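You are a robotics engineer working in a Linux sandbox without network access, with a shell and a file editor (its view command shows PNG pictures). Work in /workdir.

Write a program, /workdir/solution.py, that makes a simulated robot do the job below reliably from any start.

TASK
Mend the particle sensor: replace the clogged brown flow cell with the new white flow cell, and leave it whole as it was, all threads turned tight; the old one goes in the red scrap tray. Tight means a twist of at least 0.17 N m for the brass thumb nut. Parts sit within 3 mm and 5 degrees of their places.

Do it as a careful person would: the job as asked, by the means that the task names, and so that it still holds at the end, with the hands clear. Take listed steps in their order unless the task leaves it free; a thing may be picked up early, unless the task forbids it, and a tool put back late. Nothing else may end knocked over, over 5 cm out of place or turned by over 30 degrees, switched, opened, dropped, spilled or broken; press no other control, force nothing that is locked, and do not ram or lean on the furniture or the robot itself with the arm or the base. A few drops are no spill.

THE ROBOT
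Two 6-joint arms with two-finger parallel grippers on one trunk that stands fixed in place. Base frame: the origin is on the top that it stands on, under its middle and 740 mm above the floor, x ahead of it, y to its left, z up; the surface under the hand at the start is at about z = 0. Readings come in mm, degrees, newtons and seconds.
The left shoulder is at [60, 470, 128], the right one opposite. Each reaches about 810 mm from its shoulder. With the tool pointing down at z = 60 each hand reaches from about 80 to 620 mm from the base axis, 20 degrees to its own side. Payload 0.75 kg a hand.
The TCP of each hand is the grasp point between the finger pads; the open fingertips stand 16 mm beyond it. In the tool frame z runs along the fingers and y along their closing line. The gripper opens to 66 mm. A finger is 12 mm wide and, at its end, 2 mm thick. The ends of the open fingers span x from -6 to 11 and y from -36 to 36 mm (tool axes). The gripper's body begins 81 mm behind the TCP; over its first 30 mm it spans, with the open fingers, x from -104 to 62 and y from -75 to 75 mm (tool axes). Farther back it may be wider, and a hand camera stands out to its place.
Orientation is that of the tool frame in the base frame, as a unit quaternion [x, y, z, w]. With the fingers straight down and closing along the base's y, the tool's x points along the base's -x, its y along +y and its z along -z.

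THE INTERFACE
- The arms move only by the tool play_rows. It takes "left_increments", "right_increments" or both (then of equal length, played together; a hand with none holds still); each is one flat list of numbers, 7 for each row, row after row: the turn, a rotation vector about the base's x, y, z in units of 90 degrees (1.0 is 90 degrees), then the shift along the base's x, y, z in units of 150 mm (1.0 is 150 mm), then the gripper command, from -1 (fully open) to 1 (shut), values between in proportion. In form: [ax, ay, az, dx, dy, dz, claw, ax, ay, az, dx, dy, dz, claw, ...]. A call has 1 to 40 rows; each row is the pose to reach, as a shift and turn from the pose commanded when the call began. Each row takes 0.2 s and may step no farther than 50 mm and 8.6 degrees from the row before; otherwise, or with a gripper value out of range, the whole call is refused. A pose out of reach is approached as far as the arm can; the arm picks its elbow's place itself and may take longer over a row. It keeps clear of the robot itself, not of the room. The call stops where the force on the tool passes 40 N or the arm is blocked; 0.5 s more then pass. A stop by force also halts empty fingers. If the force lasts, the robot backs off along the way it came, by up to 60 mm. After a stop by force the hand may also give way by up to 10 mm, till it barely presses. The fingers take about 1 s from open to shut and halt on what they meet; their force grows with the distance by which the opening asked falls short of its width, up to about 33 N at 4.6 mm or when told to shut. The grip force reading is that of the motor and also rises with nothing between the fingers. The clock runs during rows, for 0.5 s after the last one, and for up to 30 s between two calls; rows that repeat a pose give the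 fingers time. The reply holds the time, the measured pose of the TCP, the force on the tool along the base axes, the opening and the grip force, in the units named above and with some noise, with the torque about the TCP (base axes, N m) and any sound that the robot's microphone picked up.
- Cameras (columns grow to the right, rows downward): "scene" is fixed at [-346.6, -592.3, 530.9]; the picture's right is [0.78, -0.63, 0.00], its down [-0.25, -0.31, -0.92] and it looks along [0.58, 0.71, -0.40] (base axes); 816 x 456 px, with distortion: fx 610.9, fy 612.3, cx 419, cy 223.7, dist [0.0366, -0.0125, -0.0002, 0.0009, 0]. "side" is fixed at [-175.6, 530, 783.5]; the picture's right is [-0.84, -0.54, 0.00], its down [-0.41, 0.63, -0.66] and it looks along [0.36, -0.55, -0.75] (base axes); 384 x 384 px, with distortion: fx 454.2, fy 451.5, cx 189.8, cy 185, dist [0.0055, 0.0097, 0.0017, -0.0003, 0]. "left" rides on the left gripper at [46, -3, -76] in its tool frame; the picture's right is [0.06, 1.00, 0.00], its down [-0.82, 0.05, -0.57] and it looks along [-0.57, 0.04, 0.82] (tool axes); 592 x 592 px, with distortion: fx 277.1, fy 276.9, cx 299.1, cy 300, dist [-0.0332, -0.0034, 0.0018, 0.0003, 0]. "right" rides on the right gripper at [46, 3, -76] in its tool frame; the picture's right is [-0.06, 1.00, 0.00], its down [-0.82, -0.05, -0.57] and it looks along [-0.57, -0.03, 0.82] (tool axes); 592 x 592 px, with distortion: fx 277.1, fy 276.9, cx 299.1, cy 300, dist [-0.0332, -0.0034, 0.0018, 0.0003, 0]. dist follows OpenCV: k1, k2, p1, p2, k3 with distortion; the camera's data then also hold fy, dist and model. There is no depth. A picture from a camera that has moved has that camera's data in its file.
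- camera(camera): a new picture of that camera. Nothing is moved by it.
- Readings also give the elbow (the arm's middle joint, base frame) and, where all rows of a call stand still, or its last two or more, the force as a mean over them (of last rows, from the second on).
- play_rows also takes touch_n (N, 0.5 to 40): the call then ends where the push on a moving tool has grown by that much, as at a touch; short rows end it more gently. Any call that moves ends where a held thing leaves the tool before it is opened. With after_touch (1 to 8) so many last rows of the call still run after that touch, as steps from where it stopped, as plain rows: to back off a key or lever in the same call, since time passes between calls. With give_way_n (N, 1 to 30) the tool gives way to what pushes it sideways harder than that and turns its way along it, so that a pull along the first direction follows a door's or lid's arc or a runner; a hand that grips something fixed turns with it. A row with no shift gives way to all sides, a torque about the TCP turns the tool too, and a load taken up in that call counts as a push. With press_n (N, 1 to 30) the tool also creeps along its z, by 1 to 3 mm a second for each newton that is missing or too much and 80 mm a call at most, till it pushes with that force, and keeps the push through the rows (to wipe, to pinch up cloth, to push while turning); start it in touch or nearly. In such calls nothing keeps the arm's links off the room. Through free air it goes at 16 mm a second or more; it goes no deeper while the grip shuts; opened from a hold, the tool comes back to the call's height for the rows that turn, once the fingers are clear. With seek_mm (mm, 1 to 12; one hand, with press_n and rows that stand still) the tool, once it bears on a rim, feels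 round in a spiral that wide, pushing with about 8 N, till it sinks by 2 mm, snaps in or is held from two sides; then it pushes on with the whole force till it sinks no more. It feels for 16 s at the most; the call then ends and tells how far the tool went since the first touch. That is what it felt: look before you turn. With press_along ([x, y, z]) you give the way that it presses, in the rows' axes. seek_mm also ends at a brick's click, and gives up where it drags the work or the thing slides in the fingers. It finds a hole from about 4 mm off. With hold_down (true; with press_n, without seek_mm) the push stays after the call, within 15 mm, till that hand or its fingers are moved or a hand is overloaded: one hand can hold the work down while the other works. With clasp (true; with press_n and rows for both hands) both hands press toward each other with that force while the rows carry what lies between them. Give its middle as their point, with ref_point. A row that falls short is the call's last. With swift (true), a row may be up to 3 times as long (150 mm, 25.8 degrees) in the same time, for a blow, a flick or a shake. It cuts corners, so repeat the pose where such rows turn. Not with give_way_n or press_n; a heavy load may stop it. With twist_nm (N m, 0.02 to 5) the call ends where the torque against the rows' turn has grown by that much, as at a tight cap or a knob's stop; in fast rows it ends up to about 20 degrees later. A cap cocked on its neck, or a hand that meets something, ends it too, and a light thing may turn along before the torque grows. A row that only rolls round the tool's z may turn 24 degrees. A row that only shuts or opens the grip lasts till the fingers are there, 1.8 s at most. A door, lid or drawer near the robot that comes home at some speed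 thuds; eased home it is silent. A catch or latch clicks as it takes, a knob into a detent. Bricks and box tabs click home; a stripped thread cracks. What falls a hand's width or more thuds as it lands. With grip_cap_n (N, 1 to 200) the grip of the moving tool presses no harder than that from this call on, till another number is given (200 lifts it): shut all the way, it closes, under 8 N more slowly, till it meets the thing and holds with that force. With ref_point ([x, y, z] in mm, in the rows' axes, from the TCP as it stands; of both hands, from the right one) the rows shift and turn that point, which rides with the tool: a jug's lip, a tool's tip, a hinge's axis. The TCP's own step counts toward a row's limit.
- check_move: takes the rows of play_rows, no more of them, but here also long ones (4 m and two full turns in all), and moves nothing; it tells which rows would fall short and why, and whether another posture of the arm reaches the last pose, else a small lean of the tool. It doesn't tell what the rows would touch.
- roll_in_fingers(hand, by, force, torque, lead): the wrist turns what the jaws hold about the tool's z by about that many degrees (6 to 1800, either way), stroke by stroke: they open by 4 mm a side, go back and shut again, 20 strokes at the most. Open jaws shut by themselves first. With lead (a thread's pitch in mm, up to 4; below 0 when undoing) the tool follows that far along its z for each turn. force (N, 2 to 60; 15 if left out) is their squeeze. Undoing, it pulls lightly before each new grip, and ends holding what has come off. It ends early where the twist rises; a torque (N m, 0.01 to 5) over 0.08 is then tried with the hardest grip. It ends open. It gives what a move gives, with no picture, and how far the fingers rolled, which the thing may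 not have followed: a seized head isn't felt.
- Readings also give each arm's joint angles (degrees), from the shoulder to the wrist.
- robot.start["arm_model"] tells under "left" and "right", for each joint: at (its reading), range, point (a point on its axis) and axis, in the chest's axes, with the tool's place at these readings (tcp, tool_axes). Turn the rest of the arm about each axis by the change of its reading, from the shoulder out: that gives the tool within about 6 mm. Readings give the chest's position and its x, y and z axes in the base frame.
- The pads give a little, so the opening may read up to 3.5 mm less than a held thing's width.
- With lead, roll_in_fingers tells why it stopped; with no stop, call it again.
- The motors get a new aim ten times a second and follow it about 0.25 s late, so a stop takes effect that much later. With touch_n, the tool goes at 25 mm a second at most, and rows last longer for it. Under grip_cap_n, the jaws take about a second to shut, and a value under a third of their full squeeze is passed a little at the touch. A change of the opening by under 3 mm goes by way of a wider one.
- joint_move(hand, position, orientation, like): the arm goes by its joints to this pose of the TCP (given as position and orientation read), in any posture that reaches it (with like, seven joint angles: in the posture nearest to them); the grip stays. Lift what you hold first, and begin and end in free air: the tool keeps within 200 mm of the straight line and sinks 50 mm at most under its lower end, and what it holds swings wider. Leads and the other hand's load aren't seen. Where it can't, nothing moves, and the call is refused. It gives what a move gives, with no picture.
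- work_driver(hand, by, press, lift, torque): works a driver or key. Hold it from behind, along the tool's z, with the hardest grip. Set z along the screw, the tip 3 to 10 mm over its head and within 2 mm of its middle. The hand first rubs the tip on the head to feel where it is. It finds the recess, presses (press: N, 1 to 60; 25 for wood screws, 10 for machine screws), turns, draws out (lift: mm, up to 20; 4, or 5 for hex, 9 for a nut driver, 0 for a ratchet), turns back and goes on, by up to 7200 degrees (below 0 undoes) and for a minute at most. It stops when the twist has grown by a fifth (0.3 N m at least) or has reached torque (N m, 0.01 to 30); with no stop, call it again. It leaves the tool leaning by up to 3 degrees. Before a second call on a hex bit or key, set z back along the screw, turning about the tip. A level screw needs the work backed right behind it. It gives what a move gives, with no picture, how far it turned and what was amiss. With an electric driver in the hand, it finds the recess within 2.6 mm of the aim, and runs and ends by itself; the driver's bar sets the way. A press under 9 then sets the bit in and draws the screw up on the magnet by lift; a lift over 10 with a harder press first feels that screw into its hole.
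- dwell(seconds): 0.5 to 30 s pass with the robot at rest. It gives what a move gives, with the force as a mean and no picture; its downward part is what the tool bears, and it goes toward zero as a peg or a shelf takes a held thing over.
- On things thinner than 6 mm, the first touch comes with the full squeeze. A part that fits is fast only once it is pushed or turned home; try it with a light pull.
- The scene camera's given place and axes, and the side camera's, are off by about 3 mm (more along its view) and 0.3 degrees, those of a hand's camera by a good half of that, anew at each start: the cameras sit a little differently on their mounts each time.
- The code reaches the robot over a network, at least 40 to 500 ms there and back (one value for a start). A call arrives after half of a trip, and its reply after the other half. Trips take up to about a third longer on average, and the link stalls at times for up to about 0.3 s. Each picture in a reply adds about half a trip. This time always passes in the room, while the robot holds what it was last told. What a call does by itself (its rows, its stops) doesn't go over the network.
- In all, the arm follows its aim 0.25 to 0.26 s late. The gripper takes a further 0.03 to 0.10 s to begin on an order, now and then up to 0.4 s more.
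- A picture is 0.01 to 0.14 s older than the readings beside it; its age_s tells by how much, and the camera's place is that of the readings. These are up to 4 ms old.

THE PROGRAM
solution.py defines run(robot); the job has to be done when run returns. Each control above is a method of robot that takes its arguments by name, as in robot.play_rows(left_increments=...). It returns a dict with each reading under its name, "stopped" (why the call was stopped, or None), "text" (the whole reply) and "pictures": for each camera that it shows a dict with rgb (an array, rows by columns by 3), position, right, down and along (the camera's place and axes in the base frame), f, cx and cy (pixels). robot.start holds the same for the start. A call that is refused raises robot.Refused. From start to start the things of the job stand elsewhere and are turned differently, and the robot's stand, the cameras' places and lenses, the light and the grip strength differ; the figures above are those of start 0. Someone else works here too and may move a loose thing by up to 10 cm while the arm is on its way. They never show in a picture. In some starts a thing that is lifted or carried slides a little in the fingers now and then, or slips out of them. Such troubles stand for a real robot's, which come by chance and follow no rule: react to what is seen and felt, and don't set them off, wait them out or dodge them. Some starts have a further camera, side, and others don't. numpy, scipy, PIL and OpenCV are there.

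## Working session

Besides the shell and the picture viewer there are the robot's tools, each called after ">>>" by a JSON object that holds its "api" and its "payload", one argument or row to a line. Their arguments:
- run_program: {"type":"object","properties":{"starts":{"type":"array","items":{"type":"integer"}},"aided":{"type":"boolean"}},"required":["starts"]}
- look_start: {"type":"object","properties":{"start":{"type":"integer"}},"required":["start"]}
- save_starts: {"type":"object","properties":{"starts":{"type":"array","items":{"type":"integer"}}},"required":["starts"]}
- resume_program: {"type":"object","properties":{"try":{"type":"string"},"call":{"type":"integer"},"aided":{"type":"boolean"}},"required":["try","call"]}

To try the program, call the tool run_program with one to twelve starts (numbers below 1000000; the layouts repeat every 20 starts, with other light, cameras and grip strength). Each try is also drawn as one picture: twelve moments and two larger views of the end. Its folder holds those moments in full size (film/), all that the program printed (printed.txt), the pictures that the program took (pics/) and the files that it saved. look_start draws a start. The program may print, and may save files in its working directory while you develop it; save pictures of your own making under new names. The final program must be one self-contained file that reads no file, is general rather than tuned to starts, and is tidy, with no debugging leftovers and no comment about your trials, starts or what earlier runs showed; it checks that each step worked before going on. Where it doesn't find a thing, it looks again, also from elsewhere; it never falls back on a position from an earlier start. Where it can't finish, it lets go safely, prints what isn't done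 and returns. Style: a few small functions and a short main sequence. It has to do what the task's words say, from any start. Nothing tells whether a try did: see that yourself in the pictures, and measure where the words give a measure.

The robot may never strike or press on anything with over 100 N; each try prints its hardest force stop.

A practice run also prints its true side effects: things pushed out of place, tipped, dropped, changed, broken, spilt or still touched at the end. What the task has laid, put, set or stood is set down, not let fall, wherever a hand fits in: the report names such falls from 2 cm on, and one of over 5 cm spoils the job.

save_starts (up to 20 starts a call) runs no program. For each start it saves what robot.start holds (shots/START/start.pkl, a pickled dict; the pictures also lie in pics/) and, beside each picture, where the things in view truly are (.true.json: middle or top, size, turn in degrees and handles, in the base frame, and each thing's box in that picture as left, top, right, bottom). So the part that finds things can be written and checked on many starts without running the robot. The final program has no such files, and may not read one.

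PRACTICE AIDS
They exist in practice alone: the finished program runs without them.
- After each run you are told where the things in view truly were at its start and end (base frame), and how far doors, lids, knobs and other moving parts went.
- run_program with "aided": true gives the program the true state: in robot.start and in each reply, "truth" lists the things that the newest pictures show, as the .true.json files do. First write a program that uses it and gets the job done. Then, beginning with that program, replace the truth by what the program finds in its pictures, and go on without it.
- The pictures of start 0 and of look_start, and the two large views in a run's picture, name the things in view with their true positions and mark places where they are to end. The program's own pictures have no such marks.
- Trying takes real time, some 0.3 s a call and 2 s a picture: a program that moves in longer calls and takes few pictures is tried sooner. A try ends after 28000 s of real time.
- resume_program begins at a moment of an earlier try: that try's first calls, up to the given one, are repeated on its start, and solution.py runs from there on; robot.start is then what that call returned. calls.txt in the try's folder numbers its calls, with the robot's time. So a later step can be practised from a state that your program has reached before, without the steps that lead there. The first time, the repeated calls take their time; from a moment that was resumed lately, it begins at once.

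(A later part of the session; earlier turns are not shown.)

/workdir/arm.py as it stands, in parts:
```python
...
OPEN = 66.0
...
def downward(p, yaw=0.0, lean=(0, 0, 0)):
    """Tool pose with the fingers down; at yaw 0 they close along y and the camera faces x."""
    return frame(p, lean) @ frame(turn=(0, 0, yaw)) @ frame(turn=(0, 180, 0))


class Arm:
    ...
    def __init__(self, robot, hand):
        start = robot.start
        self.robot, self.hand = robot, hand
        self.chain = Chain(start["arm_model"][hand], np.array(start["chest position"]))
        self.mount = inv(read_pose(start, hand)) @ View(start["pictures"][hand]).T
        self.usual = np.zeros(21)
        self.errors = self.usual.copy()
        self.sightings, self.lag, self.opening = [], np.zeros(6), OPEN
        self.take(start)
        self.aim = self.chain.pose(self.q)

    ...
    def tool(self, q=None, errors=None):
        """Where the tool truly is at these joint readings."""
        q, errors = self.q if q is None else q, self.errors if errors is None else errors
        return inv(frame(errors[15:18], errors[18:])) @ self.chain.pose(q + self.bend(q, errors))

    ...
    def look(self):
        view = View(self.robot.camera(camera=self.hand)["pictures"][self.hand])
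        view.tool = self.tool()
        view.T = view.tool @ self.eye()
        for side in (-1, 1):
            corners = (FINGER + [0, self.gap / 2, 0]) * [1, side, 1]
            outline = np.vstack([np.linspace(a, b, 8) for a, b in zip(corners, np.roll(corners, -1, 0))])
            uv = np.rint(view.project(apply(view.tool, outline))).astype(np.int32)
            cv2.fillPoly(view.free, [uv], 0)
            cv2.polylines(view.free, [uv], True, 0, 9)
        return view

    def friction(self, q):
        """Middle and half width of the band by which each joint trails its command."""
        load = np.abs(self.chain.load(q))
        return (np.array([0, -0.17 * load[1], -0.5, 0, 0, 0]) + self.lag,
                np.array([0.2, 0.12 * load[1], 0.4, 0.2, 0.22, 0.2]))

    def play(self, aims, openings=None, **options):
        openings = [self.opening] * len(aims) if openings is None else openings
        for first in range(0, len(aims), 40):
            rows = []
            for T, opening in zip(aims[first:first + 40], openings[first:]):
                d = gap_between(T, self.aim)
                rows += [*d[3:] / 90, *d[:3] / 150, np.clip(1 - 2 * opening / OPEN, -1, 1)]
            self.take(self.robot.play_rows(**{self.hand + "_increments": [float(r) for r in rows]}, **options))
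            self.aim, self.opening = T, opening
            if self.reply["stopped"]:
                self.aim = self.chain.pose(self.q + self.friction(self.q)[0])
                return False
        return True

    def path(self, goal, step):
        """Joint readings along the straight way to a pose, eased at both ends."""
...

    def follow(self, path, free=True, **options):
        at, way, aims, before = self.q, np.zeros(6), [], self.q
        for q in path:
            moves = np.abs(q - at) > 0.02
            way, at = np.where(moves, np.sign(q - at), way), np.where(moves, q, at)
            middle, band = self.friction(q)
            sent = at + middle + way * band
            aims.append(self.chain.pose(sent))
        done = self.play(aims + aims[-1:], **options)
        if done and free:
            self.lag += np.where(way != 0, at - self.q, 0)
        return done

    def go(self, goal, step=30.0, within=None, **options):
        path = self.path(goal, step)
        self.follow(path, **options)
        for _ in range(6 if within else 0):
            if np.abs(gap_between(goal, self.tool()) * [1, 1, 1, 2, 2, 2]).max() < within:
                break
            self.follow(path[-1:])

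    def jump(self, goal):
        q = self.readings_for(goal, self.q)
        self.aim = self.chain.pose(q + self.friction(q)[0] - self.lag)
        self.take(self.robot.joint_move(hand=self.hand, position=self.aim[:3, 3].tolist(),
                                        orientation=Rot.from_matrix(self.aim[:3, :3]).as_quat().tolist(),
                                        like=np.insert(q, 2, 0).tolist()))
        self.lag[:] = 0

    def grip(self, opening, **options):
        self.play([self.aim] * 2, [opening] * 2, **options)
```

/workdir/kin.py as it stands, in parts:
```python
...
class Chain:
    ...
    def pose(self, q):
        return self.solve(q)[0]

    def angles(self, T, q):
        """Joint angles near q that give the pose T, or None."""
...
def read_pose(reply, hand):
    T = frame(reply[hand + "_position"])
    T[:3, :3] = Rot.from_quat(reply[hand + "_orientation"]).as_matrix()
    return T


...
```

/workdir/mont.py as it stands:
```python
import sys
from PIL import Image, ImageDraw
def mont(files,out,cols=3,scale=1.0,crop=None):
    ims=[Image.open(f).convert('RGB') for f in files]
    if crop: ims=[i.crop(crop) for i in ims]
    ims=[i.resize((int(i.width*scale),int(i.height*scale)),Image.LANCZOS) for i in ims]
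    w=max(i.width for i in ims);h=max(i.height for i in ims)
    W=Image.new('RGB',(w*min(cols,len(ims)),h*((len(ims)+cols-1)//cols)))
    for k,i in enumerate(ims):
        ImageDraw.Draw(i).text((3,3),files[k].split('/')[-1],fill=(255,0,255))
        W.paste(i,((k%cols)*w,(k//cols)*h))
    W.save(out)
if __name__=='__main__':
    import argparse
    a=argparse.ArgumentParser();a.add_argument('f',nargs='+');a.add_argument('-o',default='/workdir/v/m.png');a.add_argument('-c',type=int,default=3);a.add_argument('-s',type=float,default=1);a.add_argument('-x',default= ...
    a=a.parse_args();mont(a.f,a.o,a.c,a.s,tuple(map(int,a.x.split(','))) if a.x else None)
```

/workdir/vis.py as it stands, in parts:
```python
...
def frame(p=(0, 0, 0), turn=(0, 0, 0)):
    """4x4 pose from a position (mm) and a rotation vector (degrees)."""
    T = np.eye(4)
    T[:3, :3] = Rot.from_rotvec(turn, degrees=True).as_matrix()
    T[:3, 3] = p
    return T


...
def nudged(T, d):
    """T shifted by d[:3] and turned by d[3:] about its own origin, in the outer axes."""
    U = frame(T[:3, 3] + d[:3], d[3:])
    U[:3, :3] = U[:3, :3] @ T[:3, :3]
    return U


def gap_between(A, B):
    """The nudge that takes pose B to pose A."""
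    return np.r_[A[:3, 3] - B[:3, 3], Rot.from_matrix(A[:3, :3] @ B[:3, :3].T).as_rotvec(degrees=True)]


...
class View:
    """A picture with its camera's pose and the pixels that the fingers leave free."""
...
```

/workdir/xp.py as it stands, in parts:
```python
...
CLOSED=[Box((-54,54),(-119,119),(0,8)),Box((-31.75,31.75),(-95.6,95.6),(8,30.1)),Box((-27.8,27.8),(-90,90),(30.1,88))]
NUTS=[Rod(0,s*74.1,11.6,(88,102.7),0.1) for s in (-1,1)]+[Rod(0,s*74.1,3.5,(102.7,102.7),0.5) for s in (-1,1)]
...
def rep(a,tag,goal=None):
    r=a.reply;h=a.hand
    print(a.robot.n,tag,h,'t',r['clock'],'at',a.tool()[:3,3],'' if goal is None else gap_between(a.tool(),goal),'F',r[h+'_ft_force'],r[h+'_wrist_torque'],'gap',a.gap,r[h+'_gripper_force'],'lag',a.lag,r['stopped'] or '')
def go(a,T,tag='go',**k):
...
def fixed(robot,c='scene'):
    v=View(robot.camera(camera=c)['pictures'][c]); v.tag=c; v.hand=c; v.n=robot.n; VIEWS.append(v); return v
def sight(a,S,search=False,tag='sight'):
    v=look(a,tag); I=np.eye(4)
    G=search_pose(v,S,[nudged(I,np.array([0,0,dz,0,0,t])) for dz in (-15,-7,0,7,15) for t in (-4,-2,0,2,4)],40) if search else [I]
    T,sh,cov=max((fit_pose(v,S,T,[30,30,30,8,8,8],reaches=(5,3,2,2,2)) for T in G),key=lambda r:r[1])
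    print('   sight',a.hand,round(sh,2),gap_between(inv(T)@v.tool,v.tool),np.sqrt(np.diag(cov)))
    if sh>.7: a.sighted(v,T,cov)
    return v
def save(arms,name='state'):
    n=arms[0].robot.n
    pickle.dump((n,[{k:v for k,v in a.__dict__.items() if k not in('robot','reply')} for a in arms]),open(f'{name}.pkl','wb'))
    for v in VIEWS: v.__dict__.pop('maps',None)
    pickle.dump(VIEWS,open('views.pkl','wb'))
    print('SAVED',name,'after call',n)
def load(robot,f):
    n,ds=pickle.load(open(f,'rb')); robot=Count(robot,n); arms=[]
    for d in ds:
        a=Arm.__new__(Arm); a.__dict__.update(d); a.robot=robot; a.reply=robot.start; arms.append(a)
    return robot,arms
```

View /workdir/v/m.png

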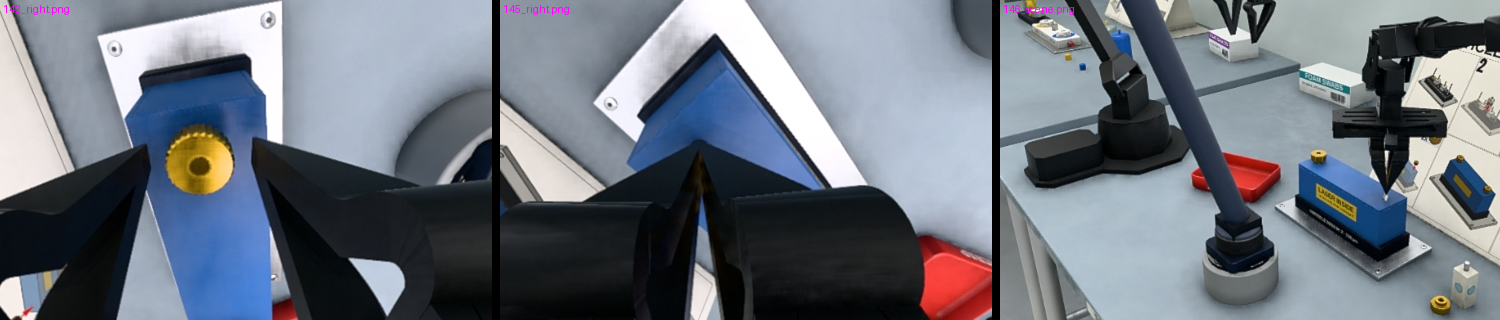

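```bash
cd /workdir; python3 - <<'EOF'
s=open('arm.py').read()
s=s.replace('''self.mount = inv(read_pose(start, hand)) @ View(start["pictures"][hand]).T''','''self.mount = inv(self.chain.home) @ View(start["pictures"][hand]).T''')
s=s.replace('''[], np.zeros(6), OPEN''','''[], np.zeros((2, 6)), OPEN''')
s=s.replace('''        view.tool = self.tool()
''','''        self.q = self.chain.angles(view.T @ inv(self.mount), self.q)
        view.tool = self.tool()
''')
a=s.index('    def friction'); b=s.index('    def play')
s=s[:a]+'''    def trail(self, q, way=0):
        """How far each joint's command has to lead it to move it that way (-1, 1) or to leave it at rest (0)."""
        load = abs(self.chain.load(q)[1])
        middle = np.array([0, -0.17 * load, -0.5, 0, 0, 0]) + self.lag[0]
        return middle + way * (np.array([0.2, 0.14 * load, 0.33, 0.13, 0.17, 0.17]) + self.lag[1])

'''+s[b:]
s=s.replace("self.q + self.friction(self.q)[0]","self.q + self.trail(self.q)")
a=s.index('    def follow'); b=s.index('    def go')
s=s[:a]+'''    def follow(self, path, free=True, **options):
        at, way, aims = self.q, np.zeros(6), []
        for q in path:
            moves = np.abs(q - at) > 0.03
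            way, at = np.where(moves, np.sign(q - at), way), np.where(moves, q, at)
            aims.append(self.chain.pose(at + self.trail(q, way)))
        aims += aims[-1:] * 3 + [self.chain.pose(at + self.trail(at))] * free
        done = self.play(aims, **options)
        if done and free:
            short = np.clip(at - self.q, -0.4, 0.4) * np.abs(way)
            self.lag += [0.45 * short, 0.35 * short * way]
            self.lag[1] = np.clip(self.lag[1], -0.1, 0.3)
        return done

'''+s[b:]
s=s.replace("self.aim = self.chain.pose(q + self.friction(q)[0] - self.lag)","self.lag[0] = 0\n        self.aim = self.chain.pose(q + self.trail(q))").replace("        self.lag[:] = 0\n","")
s+='''
    def rolled(self, degrees, step=23.5):
        """Aims that turn only the wrist, clockwise as seen from behind the fingers."""
        n = max(1, int(np.ceil(abs(degrees) / step)))
        return [self.aim @ frame(turn=(0, 0, degrees * k / n)) for k in range(1, n + 1)]

    def wound(self):
        """The wrist's angle, clockwise as seen from behind the fingers."""
        return self.q[5] * np.sign(self.chain.axes[5] @ self.chain.home[:3, 2])
'''
open('arm.py','w').write(s)
s=open('xp.py').read()
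s=s.replace("'lag',a.lag,","'lag',a.lag.ravel(),r.get('heard',''),")
s=s.replace("a.reply=robot.start;","a.reply=robot.start; a.lag=a.lag if a.lag.ndim==2 else np.zeros((2,6));")
s+='''
def extra(r): return {k:v for k,v in r.items() if not k.startswith(('left','right','text','chest','truth','pictures'))}
def truth(r,name): return [(t['centre'],t['yaw'],t['tilt'],t['foot_top_z']) for t in r.get('truth',[]) if name in t['name'] and 'centre' in t]
def moved(T,d): return nudged(T,np.r_[d,0,0,0])
def yaw_of(T): return np.degrees(np.arctan2(-T[0,1],T[1,1]))
'''
open('xp.py','w').write(s)
EOF
cat > solution.py <<'EOF'
import sys; sys.path.insert(0,'/workdir')
from xp import *
def undo(a,y):
    for k in range(9):
        t=time.time()
        a.play(a.rolled(165-a.wound())); rep(a,'wound')
        goal=downward([0,y,107+.92*k],yaw_of(a.tool()))
        if np.abs(gap_between(goal,a.tool())).max()>1: go(a,goal,within=1)
        a.grip(0); rep(a,'shut')
        a.play(a.rolled(-330)); rep(a,'rolled')
        if k>=4:
            T=a.tool(); A=a.aim
            a.follow(a.path(moved(T,[0,0,8]),5),free=False); rep(a,'pull'); look(a); print(truth(a.reply,'nut'))
            if a.tool()[2,3]-T[2,3]>6: return
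            a.play([A]*2); rep(a,'slack')
        a.grip(36); print('real',time.time()-t)
def run(robot):
    robot,arms=load(robot,'/workdir/runs/004_start0/state.pkl'); L,R=arms
    undo(R,-74)
    go(R,moved(R.tool(),[0,0,25]),step=10); look(R)
    fixed(robot)
    save(arms)
EOF
```

```text
(no output)
```

>>> {"api": "resume_program", "payload": {
  "try": "004_start0",
  "call": 98,
  "aided": true
}}

```text
start 0: the program ran to its end; ended at 228 s after 41 calls; force stops 0; side effects: ps nut1 is still touched; picture: runs/009_start0/film.png
truly, at the start (base frame, mm): white flow cell middle [189.0, -207.0, 31.0], turned 20.0 degrees; blue sensor hood middle [195.0, 0.0, 59.0], turned -90.0 degrees; brass thumb nut middle [195.0, 74.0, 95.0], turned -90.0 degrees; brass thumb nut middle [195.0, -74.0, 95.0], turned -90.0 degrees; scrap top [139.0, 231.0, 4.0], turned -64.0 degrees; sensor leaflet middle [392.0, -135.0, 133.0], turned -92.0 degrees; red scrap tray middle [139.0, 231.0, 14.0], turned -64.0 degrees; sealed swab carton middle [555.0, 450.0, 28.0], turned -85.0 degrees
truly, at the end (base frame, mm): white flow cell middle [189.0, -207.0, 31.0], turned 20.0 degrees; blue sensor hood middle [195.0, 0.0, 59.0], turned -90.0 degrees; brass thumb nut middle [195.0, 74.0, 96.0], turned -90.0 degrees; brass thumb nut middle [196.0, -75.0, 131.0], turned 55.0 degrees; scrap top [139.0, 231.0, 4.0], turned -64.0 degrees; sensor leaflet middle [392.0, -135.0, 133.0], turned -92.0 degrees; red scrap tray middle [139.0, 231.0, 14.0], turned -64.0 degrees; sealed swab carton middle [555.0, 450.0, 28.0], turned -85.0 degrees
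 -0.07  0.1  -0.07 -0.01 -0.03 -0.02 -0.1  -0.08 -0.02 -0.01  0.02]  
[([195.0, 74.0, 96.0], -90.0, 0, [88.0, 103.0]), ([195.0, -74.0, 100.0], 117.0, 0, [93.0, 108.0])]
123 slack right t 198.4 at [ -1.4  -74.53 112.87]  F [-1.3, -2.0, 7.2] [-0.3, -0.1, -0.06] gap 24.2 33.1 lag [ 0.03 -0.07  0.1  -0.07 -0.01 -0.03 -0.02 -0.1  -0.08 -0.02 -0.01  0.02]  
real 21.08821702003479
125 wound right t 203.8 at [  0.15 -73.53 111.57]  F [-0.1, -1.1, -1.3] [0.14, -0.02, -0.02] gap 35.8 0.1 lag [ 0.03 -0.07  0.1  -0.07 -0.01 -0.03 -0.02 -0.1  -0.08 -0.02 -0.01  0.02]  
126 shut right t 205.2 at [ -0.93 -73.33 111.47]  F [-1.1, 0.3, 0.9] [-0.01, 0.0, 0.0] gap 23.9 32.5 lag [ 0.03 -0.07  0.1  -0.07 -0.01 -0.03 -0.02 -0.1  -0.08 -0.02 -0.01  0.02]  
127 rolled right t 208.9 at [ -0.82 -73.6  112.41]  F [-0.3, 1.7, 2.0] [-0.24, -0.07, -0.03] gap 23.9 33.1 lag [ 0.03 -0.07  0.1  -0.07 -0.01 -0.03 -0.02 -0.1  -0.08 -0.02 -0.01  0.02]  
128 pull right t 210.8 at [ -0.96 -73.96 113.75]  F [1.0, 5.0, -19.9] [0.19, -0.17, 0.01] gap 23.9 32.7 lag [ 0.03 -0.07  0.1  -0.07 -0.01 -0.03 -0.02 -0.1  -0.08 -0.02 -0.01  0.02]  
[([195.0, 74.0, 96.0], -90.0, 0, [88.0, 103.0]), ([195.0, -74.0, 101.0], 86.0, 0, [94.0, 109.0])]
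130 slack right t 212.3 at [ -0.99 -74.1  113.73]  F [-0.4, -0.4, 8.1] [-0.26, 0.06, 0.01] gap 23.9 32.8 lag [ 0.03 -0.07  0.1  -0.07 -0.01 -0.03 -0.02 -0.1  -0.08 -0.02 -0.01  0.02]  
real 18.545003175735474
132 wound right t 217.5 at [  0.77 -74.12 112.64]  F [0.2, 0.3, -0.5] [-0.03, 0.01, 0.01] gap 36.0 0.0 lag [ 0.03 -0.07  0.1  -0.07 -0.01 -0.03 -0.02 -0.1  -0.08 -0.02 -0.01  0.02]  
133 shut right t 218.9 at [ -1.09 -73.64 112.37]  F [0.0, 1.7, 1.1] [-0.1, 0.02, -0.01] gap 23.6 33.1 lag [ 0.03 -0.07  0.1  -0.07 -0.01 -0.03 -0.02 -0.1  -0.08 -0.02 -0.01  0.02]  
134 rolled right t 222.6 at [ -0.33 -73.79 113.13]  F [-0.1, -0.8, 0.4] [-0.12, -0.03, 0.03] gap 23.6 33.1 lag [ 0.03 -0.07  0.1  -0.07 -0.01 -0.03 -0.02 -0.1  -0.08 -0.02 -0.01  0.02]  
135 pull right t 224.6 at [ -0.66 -74.26 119.18]  F [0.3, 0.9, -4.1] [0.13, 0.0, 0.0] gap 23.6 32.6 lag [ 0.03 -0.07  0.1  -0.07 -0.01 -0.03 -0.02 -0.1  -0.08 -0.02 -0.01  0.02]  
[([195.0, 74.0, 96.0], -90.0, 0, [88.0, 103.0]), ([195.0, -75.0, 108.0], 55.0, 0, [100.0, 115.0])]
137 go right t 227.2 at [ -0.14 -74.68 142.07] [-0.51 -0.44 -2.2  -0.23  0.01  0.01] F [-0.7, -0.8, -2.5] [0.15, -0.01, 0.01] gap 23.6 33.2 lag [ 0.03 -0.13 -0.   -0.07  0.05 -0.07 -0.02 -0.05  0.   -0.02  0.05  0.06]  
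SAVED state after call 139
```

```bash
cd /workdir; cat runs/009_start0/printed.txt | cut -c1-250 | sed 's/lag \[.*\]//';  python3 mont.py $(ls runs/009_start0/pics/*.png | tail -6) -c 3 -x 100,100,600,420
```

```text
99 wound right t 143.6 at [ -2.55 -75.14 106.66]  F [-1.6, -1.6, 9.6] [-0.03, 0.18, 0.1] gap 36.1 0.7   
100 go right t 145.3 at [  0.63 -73.08 106.92] [ 0.63  0.92 -0.08  0.08  0.08  0.11] F [0.8, 1.9, 0.1] [-0.13, 0.1, -0.03] gap 36.1 0.1   
101 shut right t 146.7 at [ -0.73 -72.44 106.59]  F [1.3, 3.6, 0.8] [-0.15, 0.11, 0.04] gap 23.9 33.0   
102 rolled right t 150.4 at [ -0.16 -72.76 107.36]  F [0.9, 3.4, -0.5] [-0.24, -0.2, 0.0] gap 23.9 33.4   
real 15.472100496292114
104 wound right t 155.4 at [ -0.09 -73.49 107.52]  F [-0.4, -0.9, -1.5] [0.07, 0.01, 0.0] gap 35.9 0.0   
105 shut right t 156.8 at [ -0.74 -73.84 107.65]  F [-1.0, -3.4, -0.1] [0.16, -0.07, 0.05] gap 23.8 33.2   
106 rolled right t 160.7 at [ -0.86 -73.64 108.56]  F [-0.3, 0.5, 2.8] [-0.25, -0.03, -0.11] gap 23.8 33.1   
real 13.827403545379639
108 wound right t 165.7 at [ -0.15 -72.43 108.19]  F [1.2, 1.6, -0.5] [0.06, 0.02, -0.01] gap 35.5 0.0   
109 go right t 167.4 at [ -0.8  -73.93 109.26] [-0.8   0.07  0.42  0.03  0.02 -0.07] F [-1.1, -2.5, -1.9] [0.1, -0.05, 0.0] gap 35.5 0.0   
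110 shut right t 168.8 at [ -0.99 -73.89 109.32]  F [0.2, 1.5, 0.1] [-0.15, 0.19, 0.0] gap 23.8 32.8   
111 rolled right t 172.5 at [ -0.99 -74.15 110.23]  F [-1.3, -0.7, 2.8] [-0.07, -0.13, -0.03] gap 23.8 33.1   
real 14.134485006332397
113 wound right t 177.5 at [ -0.77 -73.23 110.14]  F [0.8, 2.2, -0.5] [0.06, -0.02, 0.02] gap 35.9 0.0   
114 shut right t 179.0 at [ -1.08 -73.2  110.14]  F [0.4, 0.4, -0.4] [0.02, -0.03, -0.02] gap 23.8 32.9   
115 rolled right t 182.8 at [ -0.71 -73.5  110.97]  F [-1.0, 0.5, -0.7] [-0.04, -0.05, -0.01] gap 23.8 33.3   
real 11.126986980438232
117 wound right t 188.0 at [ -1.08 -73.33 110.97]  F [-0.7, -0.7, 0.3] [-0.08, 0.0, -0.05] gap 35.7 0.1   
118 go right t 189.7 at [  0.27 -74.25 110.08] [ 0.27 -0.25 -0.6  -0.07  0.07 -0.23] F [0.3, 1.2, -1.0] [-0.09, 0.07, -0.05] gap 35.7 0.1   
119 shut right t 191.2 at [ -0.83 -73.86 110.26]  F [-0.5, 1.5, 0.1] [-0.07, 0.07, 0.01] gap 24.2 33.2   
120 rolled right t 195.0 at [ -1.02 -73.8  110.94]  F [-0.3, 1.5, 0.8] [-0.21, -0.14, -0.07] gap 24.2 33.8   
121 pull right t 196.9 at [ -1.5  -74.47 112.86]  F [1.3, 3.4, -20.0] [0.15, -0.1, 0.06] gap 24.2 33.1   
[([195.0, 74.0, 96.0], -90.0, 0, [88.0, 103.0]), ([195.0, -74.0, 100.0], 117.0, 0, [93.0, 108.0])]
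123 slack right t 198.4 at [ -1.4  -74.53 112.87]  F [-1.3, -2.0, 7.2] [-0.3, -0.1, -0.06] gap 24.2 33.1   
real 21.08821702003479
125 wound right t 203.8 at [  0.15 -73.53 111.57]  F [-0.1, -1.1, -1.3] [0.14, -0.02, -0.02] gap 35.8 0.1   
126 shut right t 205.2 at [ -0.93 -73.33 111.47]  F [-1.1, 0.3, 0.9] [-0.01, 0.0, 0.0] gap 23.9 32.5   
127 rolled right t 208.9 at [ -0.82 -73.6  112.41]  F [-0.3, 1.7, 2.0] [-0.24, -0.07, -0.03] gap 23.9 33.1   
128 pull right t 210.8 at [ -0.96 -73.96 113.75]  F [1.0, 5.0, -19.9] [0.19, -0.17, 0.01] gap 23.9 32.7   
[([195.0, 74.0, 96.0], -90.0, 0, [88.0, 103.0]), ([195.0, -74.0, 101.0], 86.0, 0, [94.0, 109.0])]
130 slack right t 212.3 at [ -0.99 -74.1  113.73]  F [-0.4, -0.4, 8.1] [-0.26, 0.06, 0.01] gap 23.9 32.8   
real 18.545003175735474
132 wound right t 217.5 at [  0.77 -74.12 112.64]  F [0.2, 0.3, -0.5] [-0.03, 0.01, 0.01] gap 36.0 0.0   
133 shut right t 218.9 at [ -1.09 -73.64 112.37]  F [0.0, 1.7, 1.1] [-0.1, 0.02, -0.01] gap 23.6 33.1   
134 rolled right t 222.6 at [ -0.33 -73.79 113.13]  F [-0.1, -0.8, 0.4] [-0.12, -0.03, 0.03] gap 23.6 33.1   
135 pull right t 224.6 at [ -0.66 -74.26 119.18]  F [0.3, 0.9, -4.1] [0.13, 0.0, 0.0] gap 23.6 32.6   
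[([195.0, 74.0, 96.0], -90.0, 0, [88.0, 103.0]), ([195.0, -75.0, 108.0], 55.0, 0, [100.0, 115.0])]
137 go right t 227.2 at [ -0.14 -74.68 142.07] [-0.51 -0.44 -2.2  -0.23  0.01  0.01] F [-0.7, -0.8, -2.5] [0.15, -0.01, 0.01] gap 23.6 33.2   
SAVED state after call 139
```

View /workdir/v/m.png

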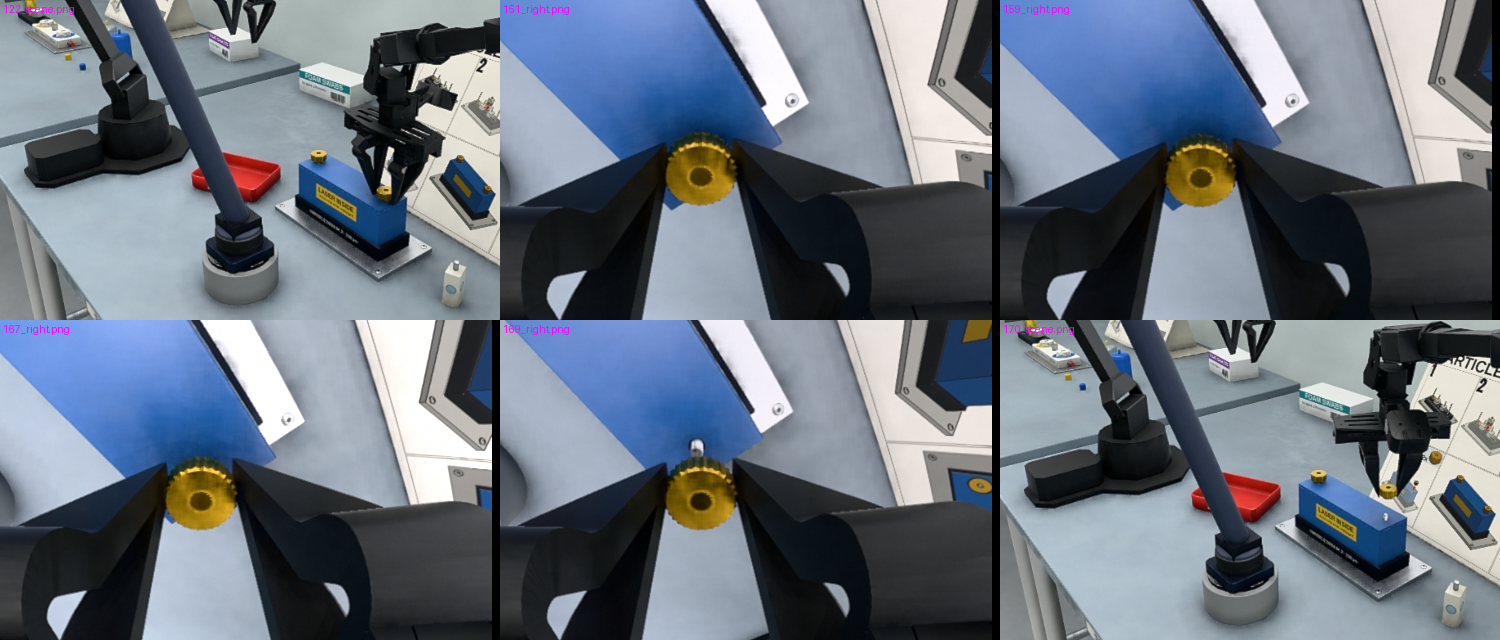

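```bash
cd /workdir; cat >> xp.py <<'EOF'
def undo(a,y):
    for k in range(9):
        a.play(a.rolled(165-a.wound()))
        goal=downward([0,y,107+.92*k],yaw_of(a.tool()))
        if np.abs(gap_between(goal,a.tool())).max()>1.3: go(a,goal,within=1)
        a.grip(0)
        a.play(a.rolled(-330)); rep(a,'rolled')
        if k>=5:
            T=a.tool(); A=a.aim
            a.follow(a.path(moved(T,[0,0,5]),5),free=False); rep(a,'pull')
            if a.tool()[2,3]-T[2,3]>3: return
            a.play([A]*2)
        a.grip(36)
def down(a,T,tag='down',step=5):
    a.follow(a.path(T,step),free=False); rep(a,tag,T)
def unwind(a,yaw): a.play(a.rolled(yaw_of(a.tool())-yaw))
EOF
sed -i "s/'lag',a.lag.ravel(),//" xp.py
cat > solution.py <<'EOF'
import sys; sys.path.insert(0,'/workdir')
from xp import *
def park_nut(a,x,y):
    a.play(a.rolled((-75 if a.hand=='left' else 75)-a.wound())); rep(a,'unwound')
    go(a,downward([x,y,140])); go(a,downward([x,y,30]),within=1); sight(a,CLOSED)
    for z in (21,19,17): down(a,downward([x,y,z]))
    a.grip(40); go(a,downward([x,y,100])); look(a); print(truth(a.reply,'nut'))
def run(robot):
    robot,arms=load(robot,'/workdir/runs/009_start0/state.pkl'); L,R=arms
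    park_nut(R,-90,-110)
    go(R,downward([20,-300,250]))
    go(L,downward([0,74,150]),within=.6); L.grip(36); sight(L,CLOSED+NUTS[1::2])
    go(L,downward([0,74,107]),within=.6,step=10); sight(L,CLOSED+NUTS[1::2])
    undo(L,74); go(L,moved(L.tool(),[0,0,25]),step=10); look(L)
    park_nut(L,40,170)
    go(L,downward([20,300,250]))
    R.grip(66)
    go(R,downward([0,0,150],90),within=.6); sight(R,CLOSED)
    go(R,downward([0,0,110],90),within=.6); sight(R,CLOSED)
    go(R,downward([0,0,78],90),within=.6,step=10); look(R,'hood open')
    R.grip(0); rep(R,'shut'); look(R,'hood shut')
    T=R.tool()
    for z in (10,30,50,80): go(R,moved(T,[0,0,z]),step=8); look(R,'hood up'); print(truth(R.reply,'hood'))
    fixed(robot); fixed(robot,'side')
    save(arms)
EOF
```

```text
(no output)
```

>>> {"api": "resume_program", "payload": {
  "try": "009_start0",
  "call": 139,
  "aided": true
}}

```text
start 0: the program ran to its end; ended at 426 s after 97 calls; force stops 0; side effects: ps hood is still touched; picture: runs/010_start0/film.png
truly, at the start (base frame, mm): white flow cell middle [189.0, -207.0, 31.0], turned 20.0 degrees; blue sensor hood middle [195.0, 0.0, 59.0], turned -90.0 degrees; brass thumb nut middle [195.0, 74.0, 95.0], turned -90.0 degrees; brass thumb nut middle [195.0, -74.0, 95.0], turned -90.0 degrees; scrap top [139.0, 231.0, 4.0], turned -64.0 degrees; sensor leaflet middle [392.0, -135.0, 133.0], turned -92.0 degrees; red scrap tray middle [139.0, 231.0, 14.0], turned -64.0 degrees; sealed swab carton middle [555.0, 450.0, 28.0], turned -85.0 degrees
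truly, at the end (base frame, mm): white flow cell middle [189.0, -207.0, 31.0], turned 20.0 degrees; red keeper bar middle [195.0, 0.0, 73.0], turned -90.0 degrees; blue sensor hood middle [195.0, 0.0, 139.0], turned -90.0 degrees; brass thumb nut middle [235.0, 171.0, 8.0], turned -43.0 degrees; brass thumb nut middle [106.0, -110.0, 8.0], turned 177.0 degrees; clogged brown flow cell middle [195.0, 0.0, 49.0], turned -90.0 degrees; scrap top [139.0, 231.0, 4.0], turned -64.0 degrees; sensor leaflet middle [392.0, -135.0, 133.0], turned -92.0 degrees; red scrap tray middle [139.0, 231.0, 14.0], turned -64.0 degrees; sealed swab carton middle [555.0, 450.0, 28.0], turned -85.0 degrees
0 32.8  
192 go left t 349.6 at [ 39.35 170.23  30.66] [-0.65  0.23  0.66  0.09  0.18  0.04] F [-1.3, 0.3, -0.7] [-0.02, -0.04, 0.01] gap 23.0 32.7  
   sight left 0.56 [ 0.26  0.3  -0.73 -0.16  0.94 -0.32] [0.4  0.24 0.96 0.55 0.23 0.21]
194 down left t 352.2 at [ 39.9  169.98  21.03] [-0.1  -0.02  0.03 -0.1  -0.1   0.19] F [0.7, -0.4, 2.0] [0.11, 0.1, 0.01] gap 23.0 33.0  
195 down left t 353.7 at [ 39.94 170.5   19.78] [-0.06  0.5   0.78  0.06  0.05  0.2 ] F [-2.1, 3.8, 3.2] [0.05, -0.01, -0.04] gap 23.0 32.8  
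196 down left t 355.2 at [ 40.09 169.77  19.6 ] [ 0.09 -0.23  2.6  -0.07 -0.09  0.09] F [-1.0, 1.4, 14.5] [0.22, 0.18, 0.09] gap 23.0 32.4  
198 go left t 360.6 at [ 39.29 169.17 100.85] [-0.71 -0.83  0.85 -0.13 -0.26  0.19] F [-0.1, -1.1, 0.8] [0.15, 0.05, 0.04] gap 40.3 0.1  
[([235.0, 171.0, 8.0], -43.0, 0, [0.0, 15.0]), ([106.0, -110.0, 8.0], 177.0, 0, [0.0, 15.0])]
200 go left t 364.7 at [ 18.91 299.46 248.88] [-1.09 -0.54 -1.12  0.    0.22 -0.3 ] F [-0.5, 0.3, -0.6] [-0.01, 0.0, 0.0] gap 40.3 0.1  
207 go right t 380.7 at [ -0.18   0.55 150.07] [-0.18  0.55  0.07  0.06 -0.05 -0.14] F [0.5, 1.4, -1.3] [0.11, 0.03, 0.0] gap 65.9 0.0  
   sight right 1.0 [0.39 0.46 0.31 0.14 0.11 0.03] [0.06 0.26 0.17 0.16 0.05 0.04]
215 go right t 395.6 at [ -1.13  -1.11 107.66] [-1.13 -1.11 -2.34 -0.29  0.22  0.05] F [0.8, 1.5, -0.1] [-0.15, -0.02, 0.01] gap 65.9 0.1  
   sight right 0.99 [-0.06 -2.03  0.96  0.31 -0.24  0.05] [0.05 0.27 0.1  0.12 0.04 0.04]
223 go right t 411.5 at [ 0.14 -0.17 77.15] [ 0.14 -0.17 -0.85 -0.03  0.04  0.03] F [0.7, 2.1, 0.4] [-0.08, 0.06, -0.01] gap 65.9 0.0  
225 shut right t 413.7 at [ 0.23 -0.27 77.2 ]  F [1.0, 4.0, 0.7] [-0.31, -0.01, 0.01] gap 55.4 31.9  
227 go right t 416.0 at [-0.67 -1.15 85.24] [-0.9  -0.02 -1.66 -0.21  0.09  0.07] F [0.5, 3.4, -2.0] [0.0, 0.01, 0.01] gap 55.4 33.5  
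[([194.0, -1.0, 67.0], -90.0, 0, [38.0, 97.0])]
229 go right t 418.9 at [ -0.81  -1.9  107.54] [-1.04 -0.77  0.64 -0.01 -0.07  0.02] F [-1.6, -4.1, -2.8] [0.13, 0.01, 0.02] gap 55.4 32.7  
[([194.0, -1.0, 90.0], -90.0, 0, [61.0, 119.0])]
231 go right t 421.5 at [  0.15  -1.12 124.55] [-0.08  0.01 -2.35 -0.2   0.11 -0.06] F [0.5, 0.1, -3.1] [0.13, -0.02, -0.02] gap 55.4 33.0  
[([196.0, -1.0, 107.0], -90.0, 0, [77.0, 136.0])]
233 go right t 424.9 at [ -0.32  -0.81 157.44] [-0.55  0.32  0.54 -0.09  0.08  0.1 ] F [-1.2, -4.3, -4.6] [0.0, -0.09, 0.01] gap 55.4 33.0  
[([195.0, 0.0, 139.0], -90.0, 0, [110.0, 168.0])]
SAVED state after call 236
```

```bash
cd /workdir; cat runs/010_start0/printed.txt | cut -c1-250 ;  python3 mont.py $(ls runs/010_start0/pics/*.png | tail -9) -c 3 -s .8
```

```text
140 unwound right t 229.8 at [  0.2  -75.37 143.  ]  F [-0.7, -0.7, -1.1] [0.11, -0.04, -0.01] gap 24.0 32.6  
141 go right t 232.5 at [ -89.87 -108.64  139.28] [ 0.13  1.36 -0.72  0.07 -0.11  0.2 ] F [0.4, 3.9, -0.6] [0.01, 0.04, -0.02] gap 24.0 33.0  
142 go right t 235.3 at [ -90.11 -109.86   29.94] [-0.11  0.14 -0.06 -0.17  0.03 -0.12] F [0.5, -0.1, -1.4] [0.11, 0.02, -0.01] gap 24.0 32.8  
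   sight right 0.78 [ 0.11 -0.36 -1.21 -0.07  0.24 -0.07] [0.34 0.08 0.28 0.1  0.15 0.1 ]
144 down right t 238.9 at [ -89.96 -110.06   21.42] [ 0.04 -0.06  0.42 -0.01 -0.01  0.48] F [0.1, 1.1, 1.5] [-0.13, -0.02, 0.02] gap 24.0 33.4  
145 down right t 240.5 at [ -90.09 -109.86   20.26] [-0.09  0.14  1.26  0.08 -0.01  0.16] F [-0.6, 0.5, 9.9] [-0.2, -0.05, 0.02] gap 24.0 33.0  
146 down right t 242.2 at [ -90.08 -109.71   20.24] [-0.08  0.29  3.24  0.16 -0.03  0.1 ] F [-1.0, -2.7, 14.1] [-0.17, -0.05, 0.01] gap 24.0 33.2  
148 go right t 246.1 at [ -90.59 -109.78  101.39] [-0.59  0.22  1.39  0.13  0.09  0.15] F [-0.4, -1.0, -1.1] [0.14, 0.04, -0.04] gap 39.7 0.0  
[([195.0, 74.0, 96.0], -90.0, 0, [88.0, 103.0]), ([106.0, -110.0, 8.0], 177.0, 0, [0.0, 15.0])]
150 go right t 251.0 at [  20.53 -301.39  249.57] [ 0.53 -1.39 -0.43  0.11  0.06  0.29] F [1.1, 1.0, -1.0] [0.0, -0.01, 0.0] gap 39.7 0.0  
152 go left t 256.9 at [  0.24  74.01 149.99] [ 0.24  0.01 -0.01  0.14 -0.03  0.11] F [0.3, 3.1, -2.3] [-0.15, -0.09, -0.03] gap 66.0 0.0  
   sight left 0.99 [-0.13 -0.   -0.16  0.05 -0.02  0.08] [0.05 0.08 0.18 0.07 0.07 0.03]
155 go left t 262.5 at [ -0.41  74.   107.3 ] [-0.41  0.    0.3  -0.03  0.12 -0.18] F [-0.9, 0.8, -0.8] [-0.1, -0.07, 0.03] gap 36.0 0.0  
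   sight left 0.91 [-0.08  0.03 -0.33  0.08  0.03  0.03] [0.04 0.1  0.23 0.07 0.06 0.03]
159 rolled left t 272.1 at [  0.23  73.42 108.98]  F [1.0, 0.6, -0.4] [-0.02, -0.18, -0.01] gap 23.6 32.8  
163 rolled left t 282.2 at [  0.26  73.35 109.78]  F [-0.8, -1.2, 0.7] [0.06, -0.12, -0.03] gap 23.9 33.0  
167 rolled left t 292.3 at [  0.38  73.15 110.44]  F [0.4, -3.0, 1.8] [0.22, -0.13, -0.02] gap 23.7 32.8  
171 rolled left t 302.4 at [  0.45  72.42 110.86]  F [1.0, 0.8, 0.7] [0.07, -0.12, -0.05] gap 23.1 33.1  
175 rolled left t 313.2 at [  0.44  72.84 111.13]  F [-1.3, 2.3, -0.9] [-0.03, -0.13, -0.03] gap 23.2 33.3  
178 go left t 319.9 at [  0.39  73.2  111.62] [ 0.39 -0.8   0.02 -0.14  0.01 -0.03] F [-0.4, 1.1, -1.5] [-0.16, 0.01, 0.03] gap 36.3 0.0  
180 rolled left t 325.1 at [  0.31  73.26 112.62]  F [-0.6, 1.1, -0.2] [0.09, 0.01, 0.0] gap 23.1 32.9  
181 pull left t 326.8 at [  0.32  73.32 112.73]  F [0.5, -2.8, -18.6] [-0.25, -0.18, 0.01] gap 23.1 33.8  
186 rolled left t 338.0 at [  0.07  73.12 113.35]  F [0.6, -1.6, 0.0] [0.11, 0.01, 0.03] gap 23.0 32.9  
187 pull left t 339.8 at [ -0.    73.86 118.74]  F [0.1, -0.4, -3.9] [-0.18, -0.14, 0.01] gap 23.0 32.8  
188 go left t 342.1 at [ -0.03  73.56 143.1 ] [-0.03 -0.3  -0.64 -0.04  0.02 -0.  ] F [0.4, -2.8, 0.9] [0.15, 0.07, 0.01] gap 23.0 33.1  
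190 unwound left t 343.9 at [ -0.44  74.1  143.12]  F [-0.7, 1.8, -1.6] [-0.15, -0.06, -0.02] gap 23.0 32.9  
191 go left t 346.8 at [ 40.83 169.29 140.57] [ 0.83 -0.71  0.57 -0.27  0.13  0.03] F [0.3, -1.9, -0.8] [0.03, 0.01, 0.0] gap 23.0 32.8  
192 go left t 349.6 at [ 39.35 170.23  30.66] [-0.65  0.23  0.66  0.09  0.18  0.04] F [-1.3, 0.3, -0.7] [-0.02, -0.04, 0.01] gap 23.0 32.7  
   sight left 0.56 [ 0.26  0.3  -0.73 -0.16  0.94 -0.32] [0.4  0.24 0.96 0.55 0.23 0.21]
194 down left t 352.2 at [ 39.9  169.98  21.03] [-0.1  -0.02  0.03 -0.1  -0.1   0.19] F [0.7, -0.4, 2.0] [0.11, 0.1, 0.01] gap 23.0 33.0  
195 down left t 353.7 at [ 39.94 170.5   19.78] [-0.06  0.5   0.78  0.06  0.05  0.2 ] F [-2.1, 3.8, 3.2] [0.05, -0.01, -0.04] gap 23.0 32.8  
196 down left t 355.2 at [ 40.09 169.77  19.6 ] [ 0.09 -0.23  2.6  -0.07 -0.09  0.09] F [-1.0, 1.4, 14.5] [0.22, 0.18, 0.09] gap 23.0 32.4  
198 go left t 360.6 at [ 39.29 169.17 100.85] [-0.71 -0.83  0.85 -0.13 -0.26  0.19] F [-0.1, -1.1, 0.8] [0.15, 0.05, 0.04] gap 40.3 0.1  
[([235.0, 171.0, 8.0], -43.0, 0, [0.0, 15.0]), ([106.0, -110.0, 8.0], 177.0, 0, [0.0, 15.0])]
200 go left t 364.7 at [ 18.91 299.46 248.88] [-1.09 -0.54 -1.12  0.    0.22 -0.3 ] F [-0.5, 0.3, -0.6] [-0.01, 0.0, 0.0] gap 40.3 0.1  
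207 go right t 380.7 at [ -0.18   0.55 150.07] [-0.18  0.55  0.07  0.06 -0.05 -0.14] F [0.5, 1.4, -1.3] [0.11, 0.03, 0.0] gap 65.9 0.0  
   sight right 1.0 [0.39 0.46 0.31 0.14 0.11 0.03] [0.06 0.26 0.17 0.16 0.05 0.04]
215 go right t 395.6 at [ -1.13  -1.11 107.66] [-1.13 -1.11 -2.34 -0.29  0.22  0.05] F [0.8, 1.5, -0.1] [-0.15, -0.02, 0.01] gap 65.9 0.1  
   sight right 0.99 [-0.06 -2.03  0.96  0.31 -0.24  0.05] [0.05 0.27 0.1  0.12 0.04 0.04]
223 go right t 411.5 at [ 0.14 -0.17 77.15] [ 0.14 -0.17 -0.85 -0.03  0.04  0.03] F [0.7, 2.1, 0.4] [-0.08, 0.06, -0.01] gap 65.9 0.0  
225 shut right t 413.7 at [ 0.23 -0.27 77.2 ]  F [1.0, 4.0, 0.7] [-0.31, -0.01, 0.01] gap 55.4 31.9  
227 go right t 416.0 at [-0.67 -1.15 85.24] [-0.9  -0.02 -1.66 -0.21  0.09  0.07] F [0.5, 3.4, -2.0] [0.0, 0.01, 0.01] gap 55.4 33.5  
[([194.0, -1.0, 67.0], -90.0, 0, [38.0, 97.0])]
229 go right t 418.9 at [ -0.81  -1.9  107.54] [-1.04 -0.77  0.64 -0.01 -0.07  0.02] F [-1.6, -4.1, -2.8] [0.13, 0.01, 0.02] gap 55.4 32.7  
[([194.0, -1.0, 90.0], -90.0, 0, [61.0, 119.0])]
231 go right t 421.5 at [  0.15  -1.12 124.55] [-0.08  0.01 -2.35 -0.2   0.11 -0.06] F [0.5, 0.1, -3.1] [0.13, -0.02, -0.02] gap 55.4 33.0  
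[([196.0, -1.0, 107.0], -90.0, 0, [77.0, 136.0])]
233 go right t 424.9 at [ -0.32  -0.81 157.44] [-0.55  0.32  0.54 -0.09  0.08  0.1 ] F [-1.2, -4.3, -4.6] [0.0, -0.09, 0.01] gap 55.4 33.0  
[([195.0, 0.0, 139.0], -90.0, 0, [110.0, 168.0])]
SAVED state after call 236
```

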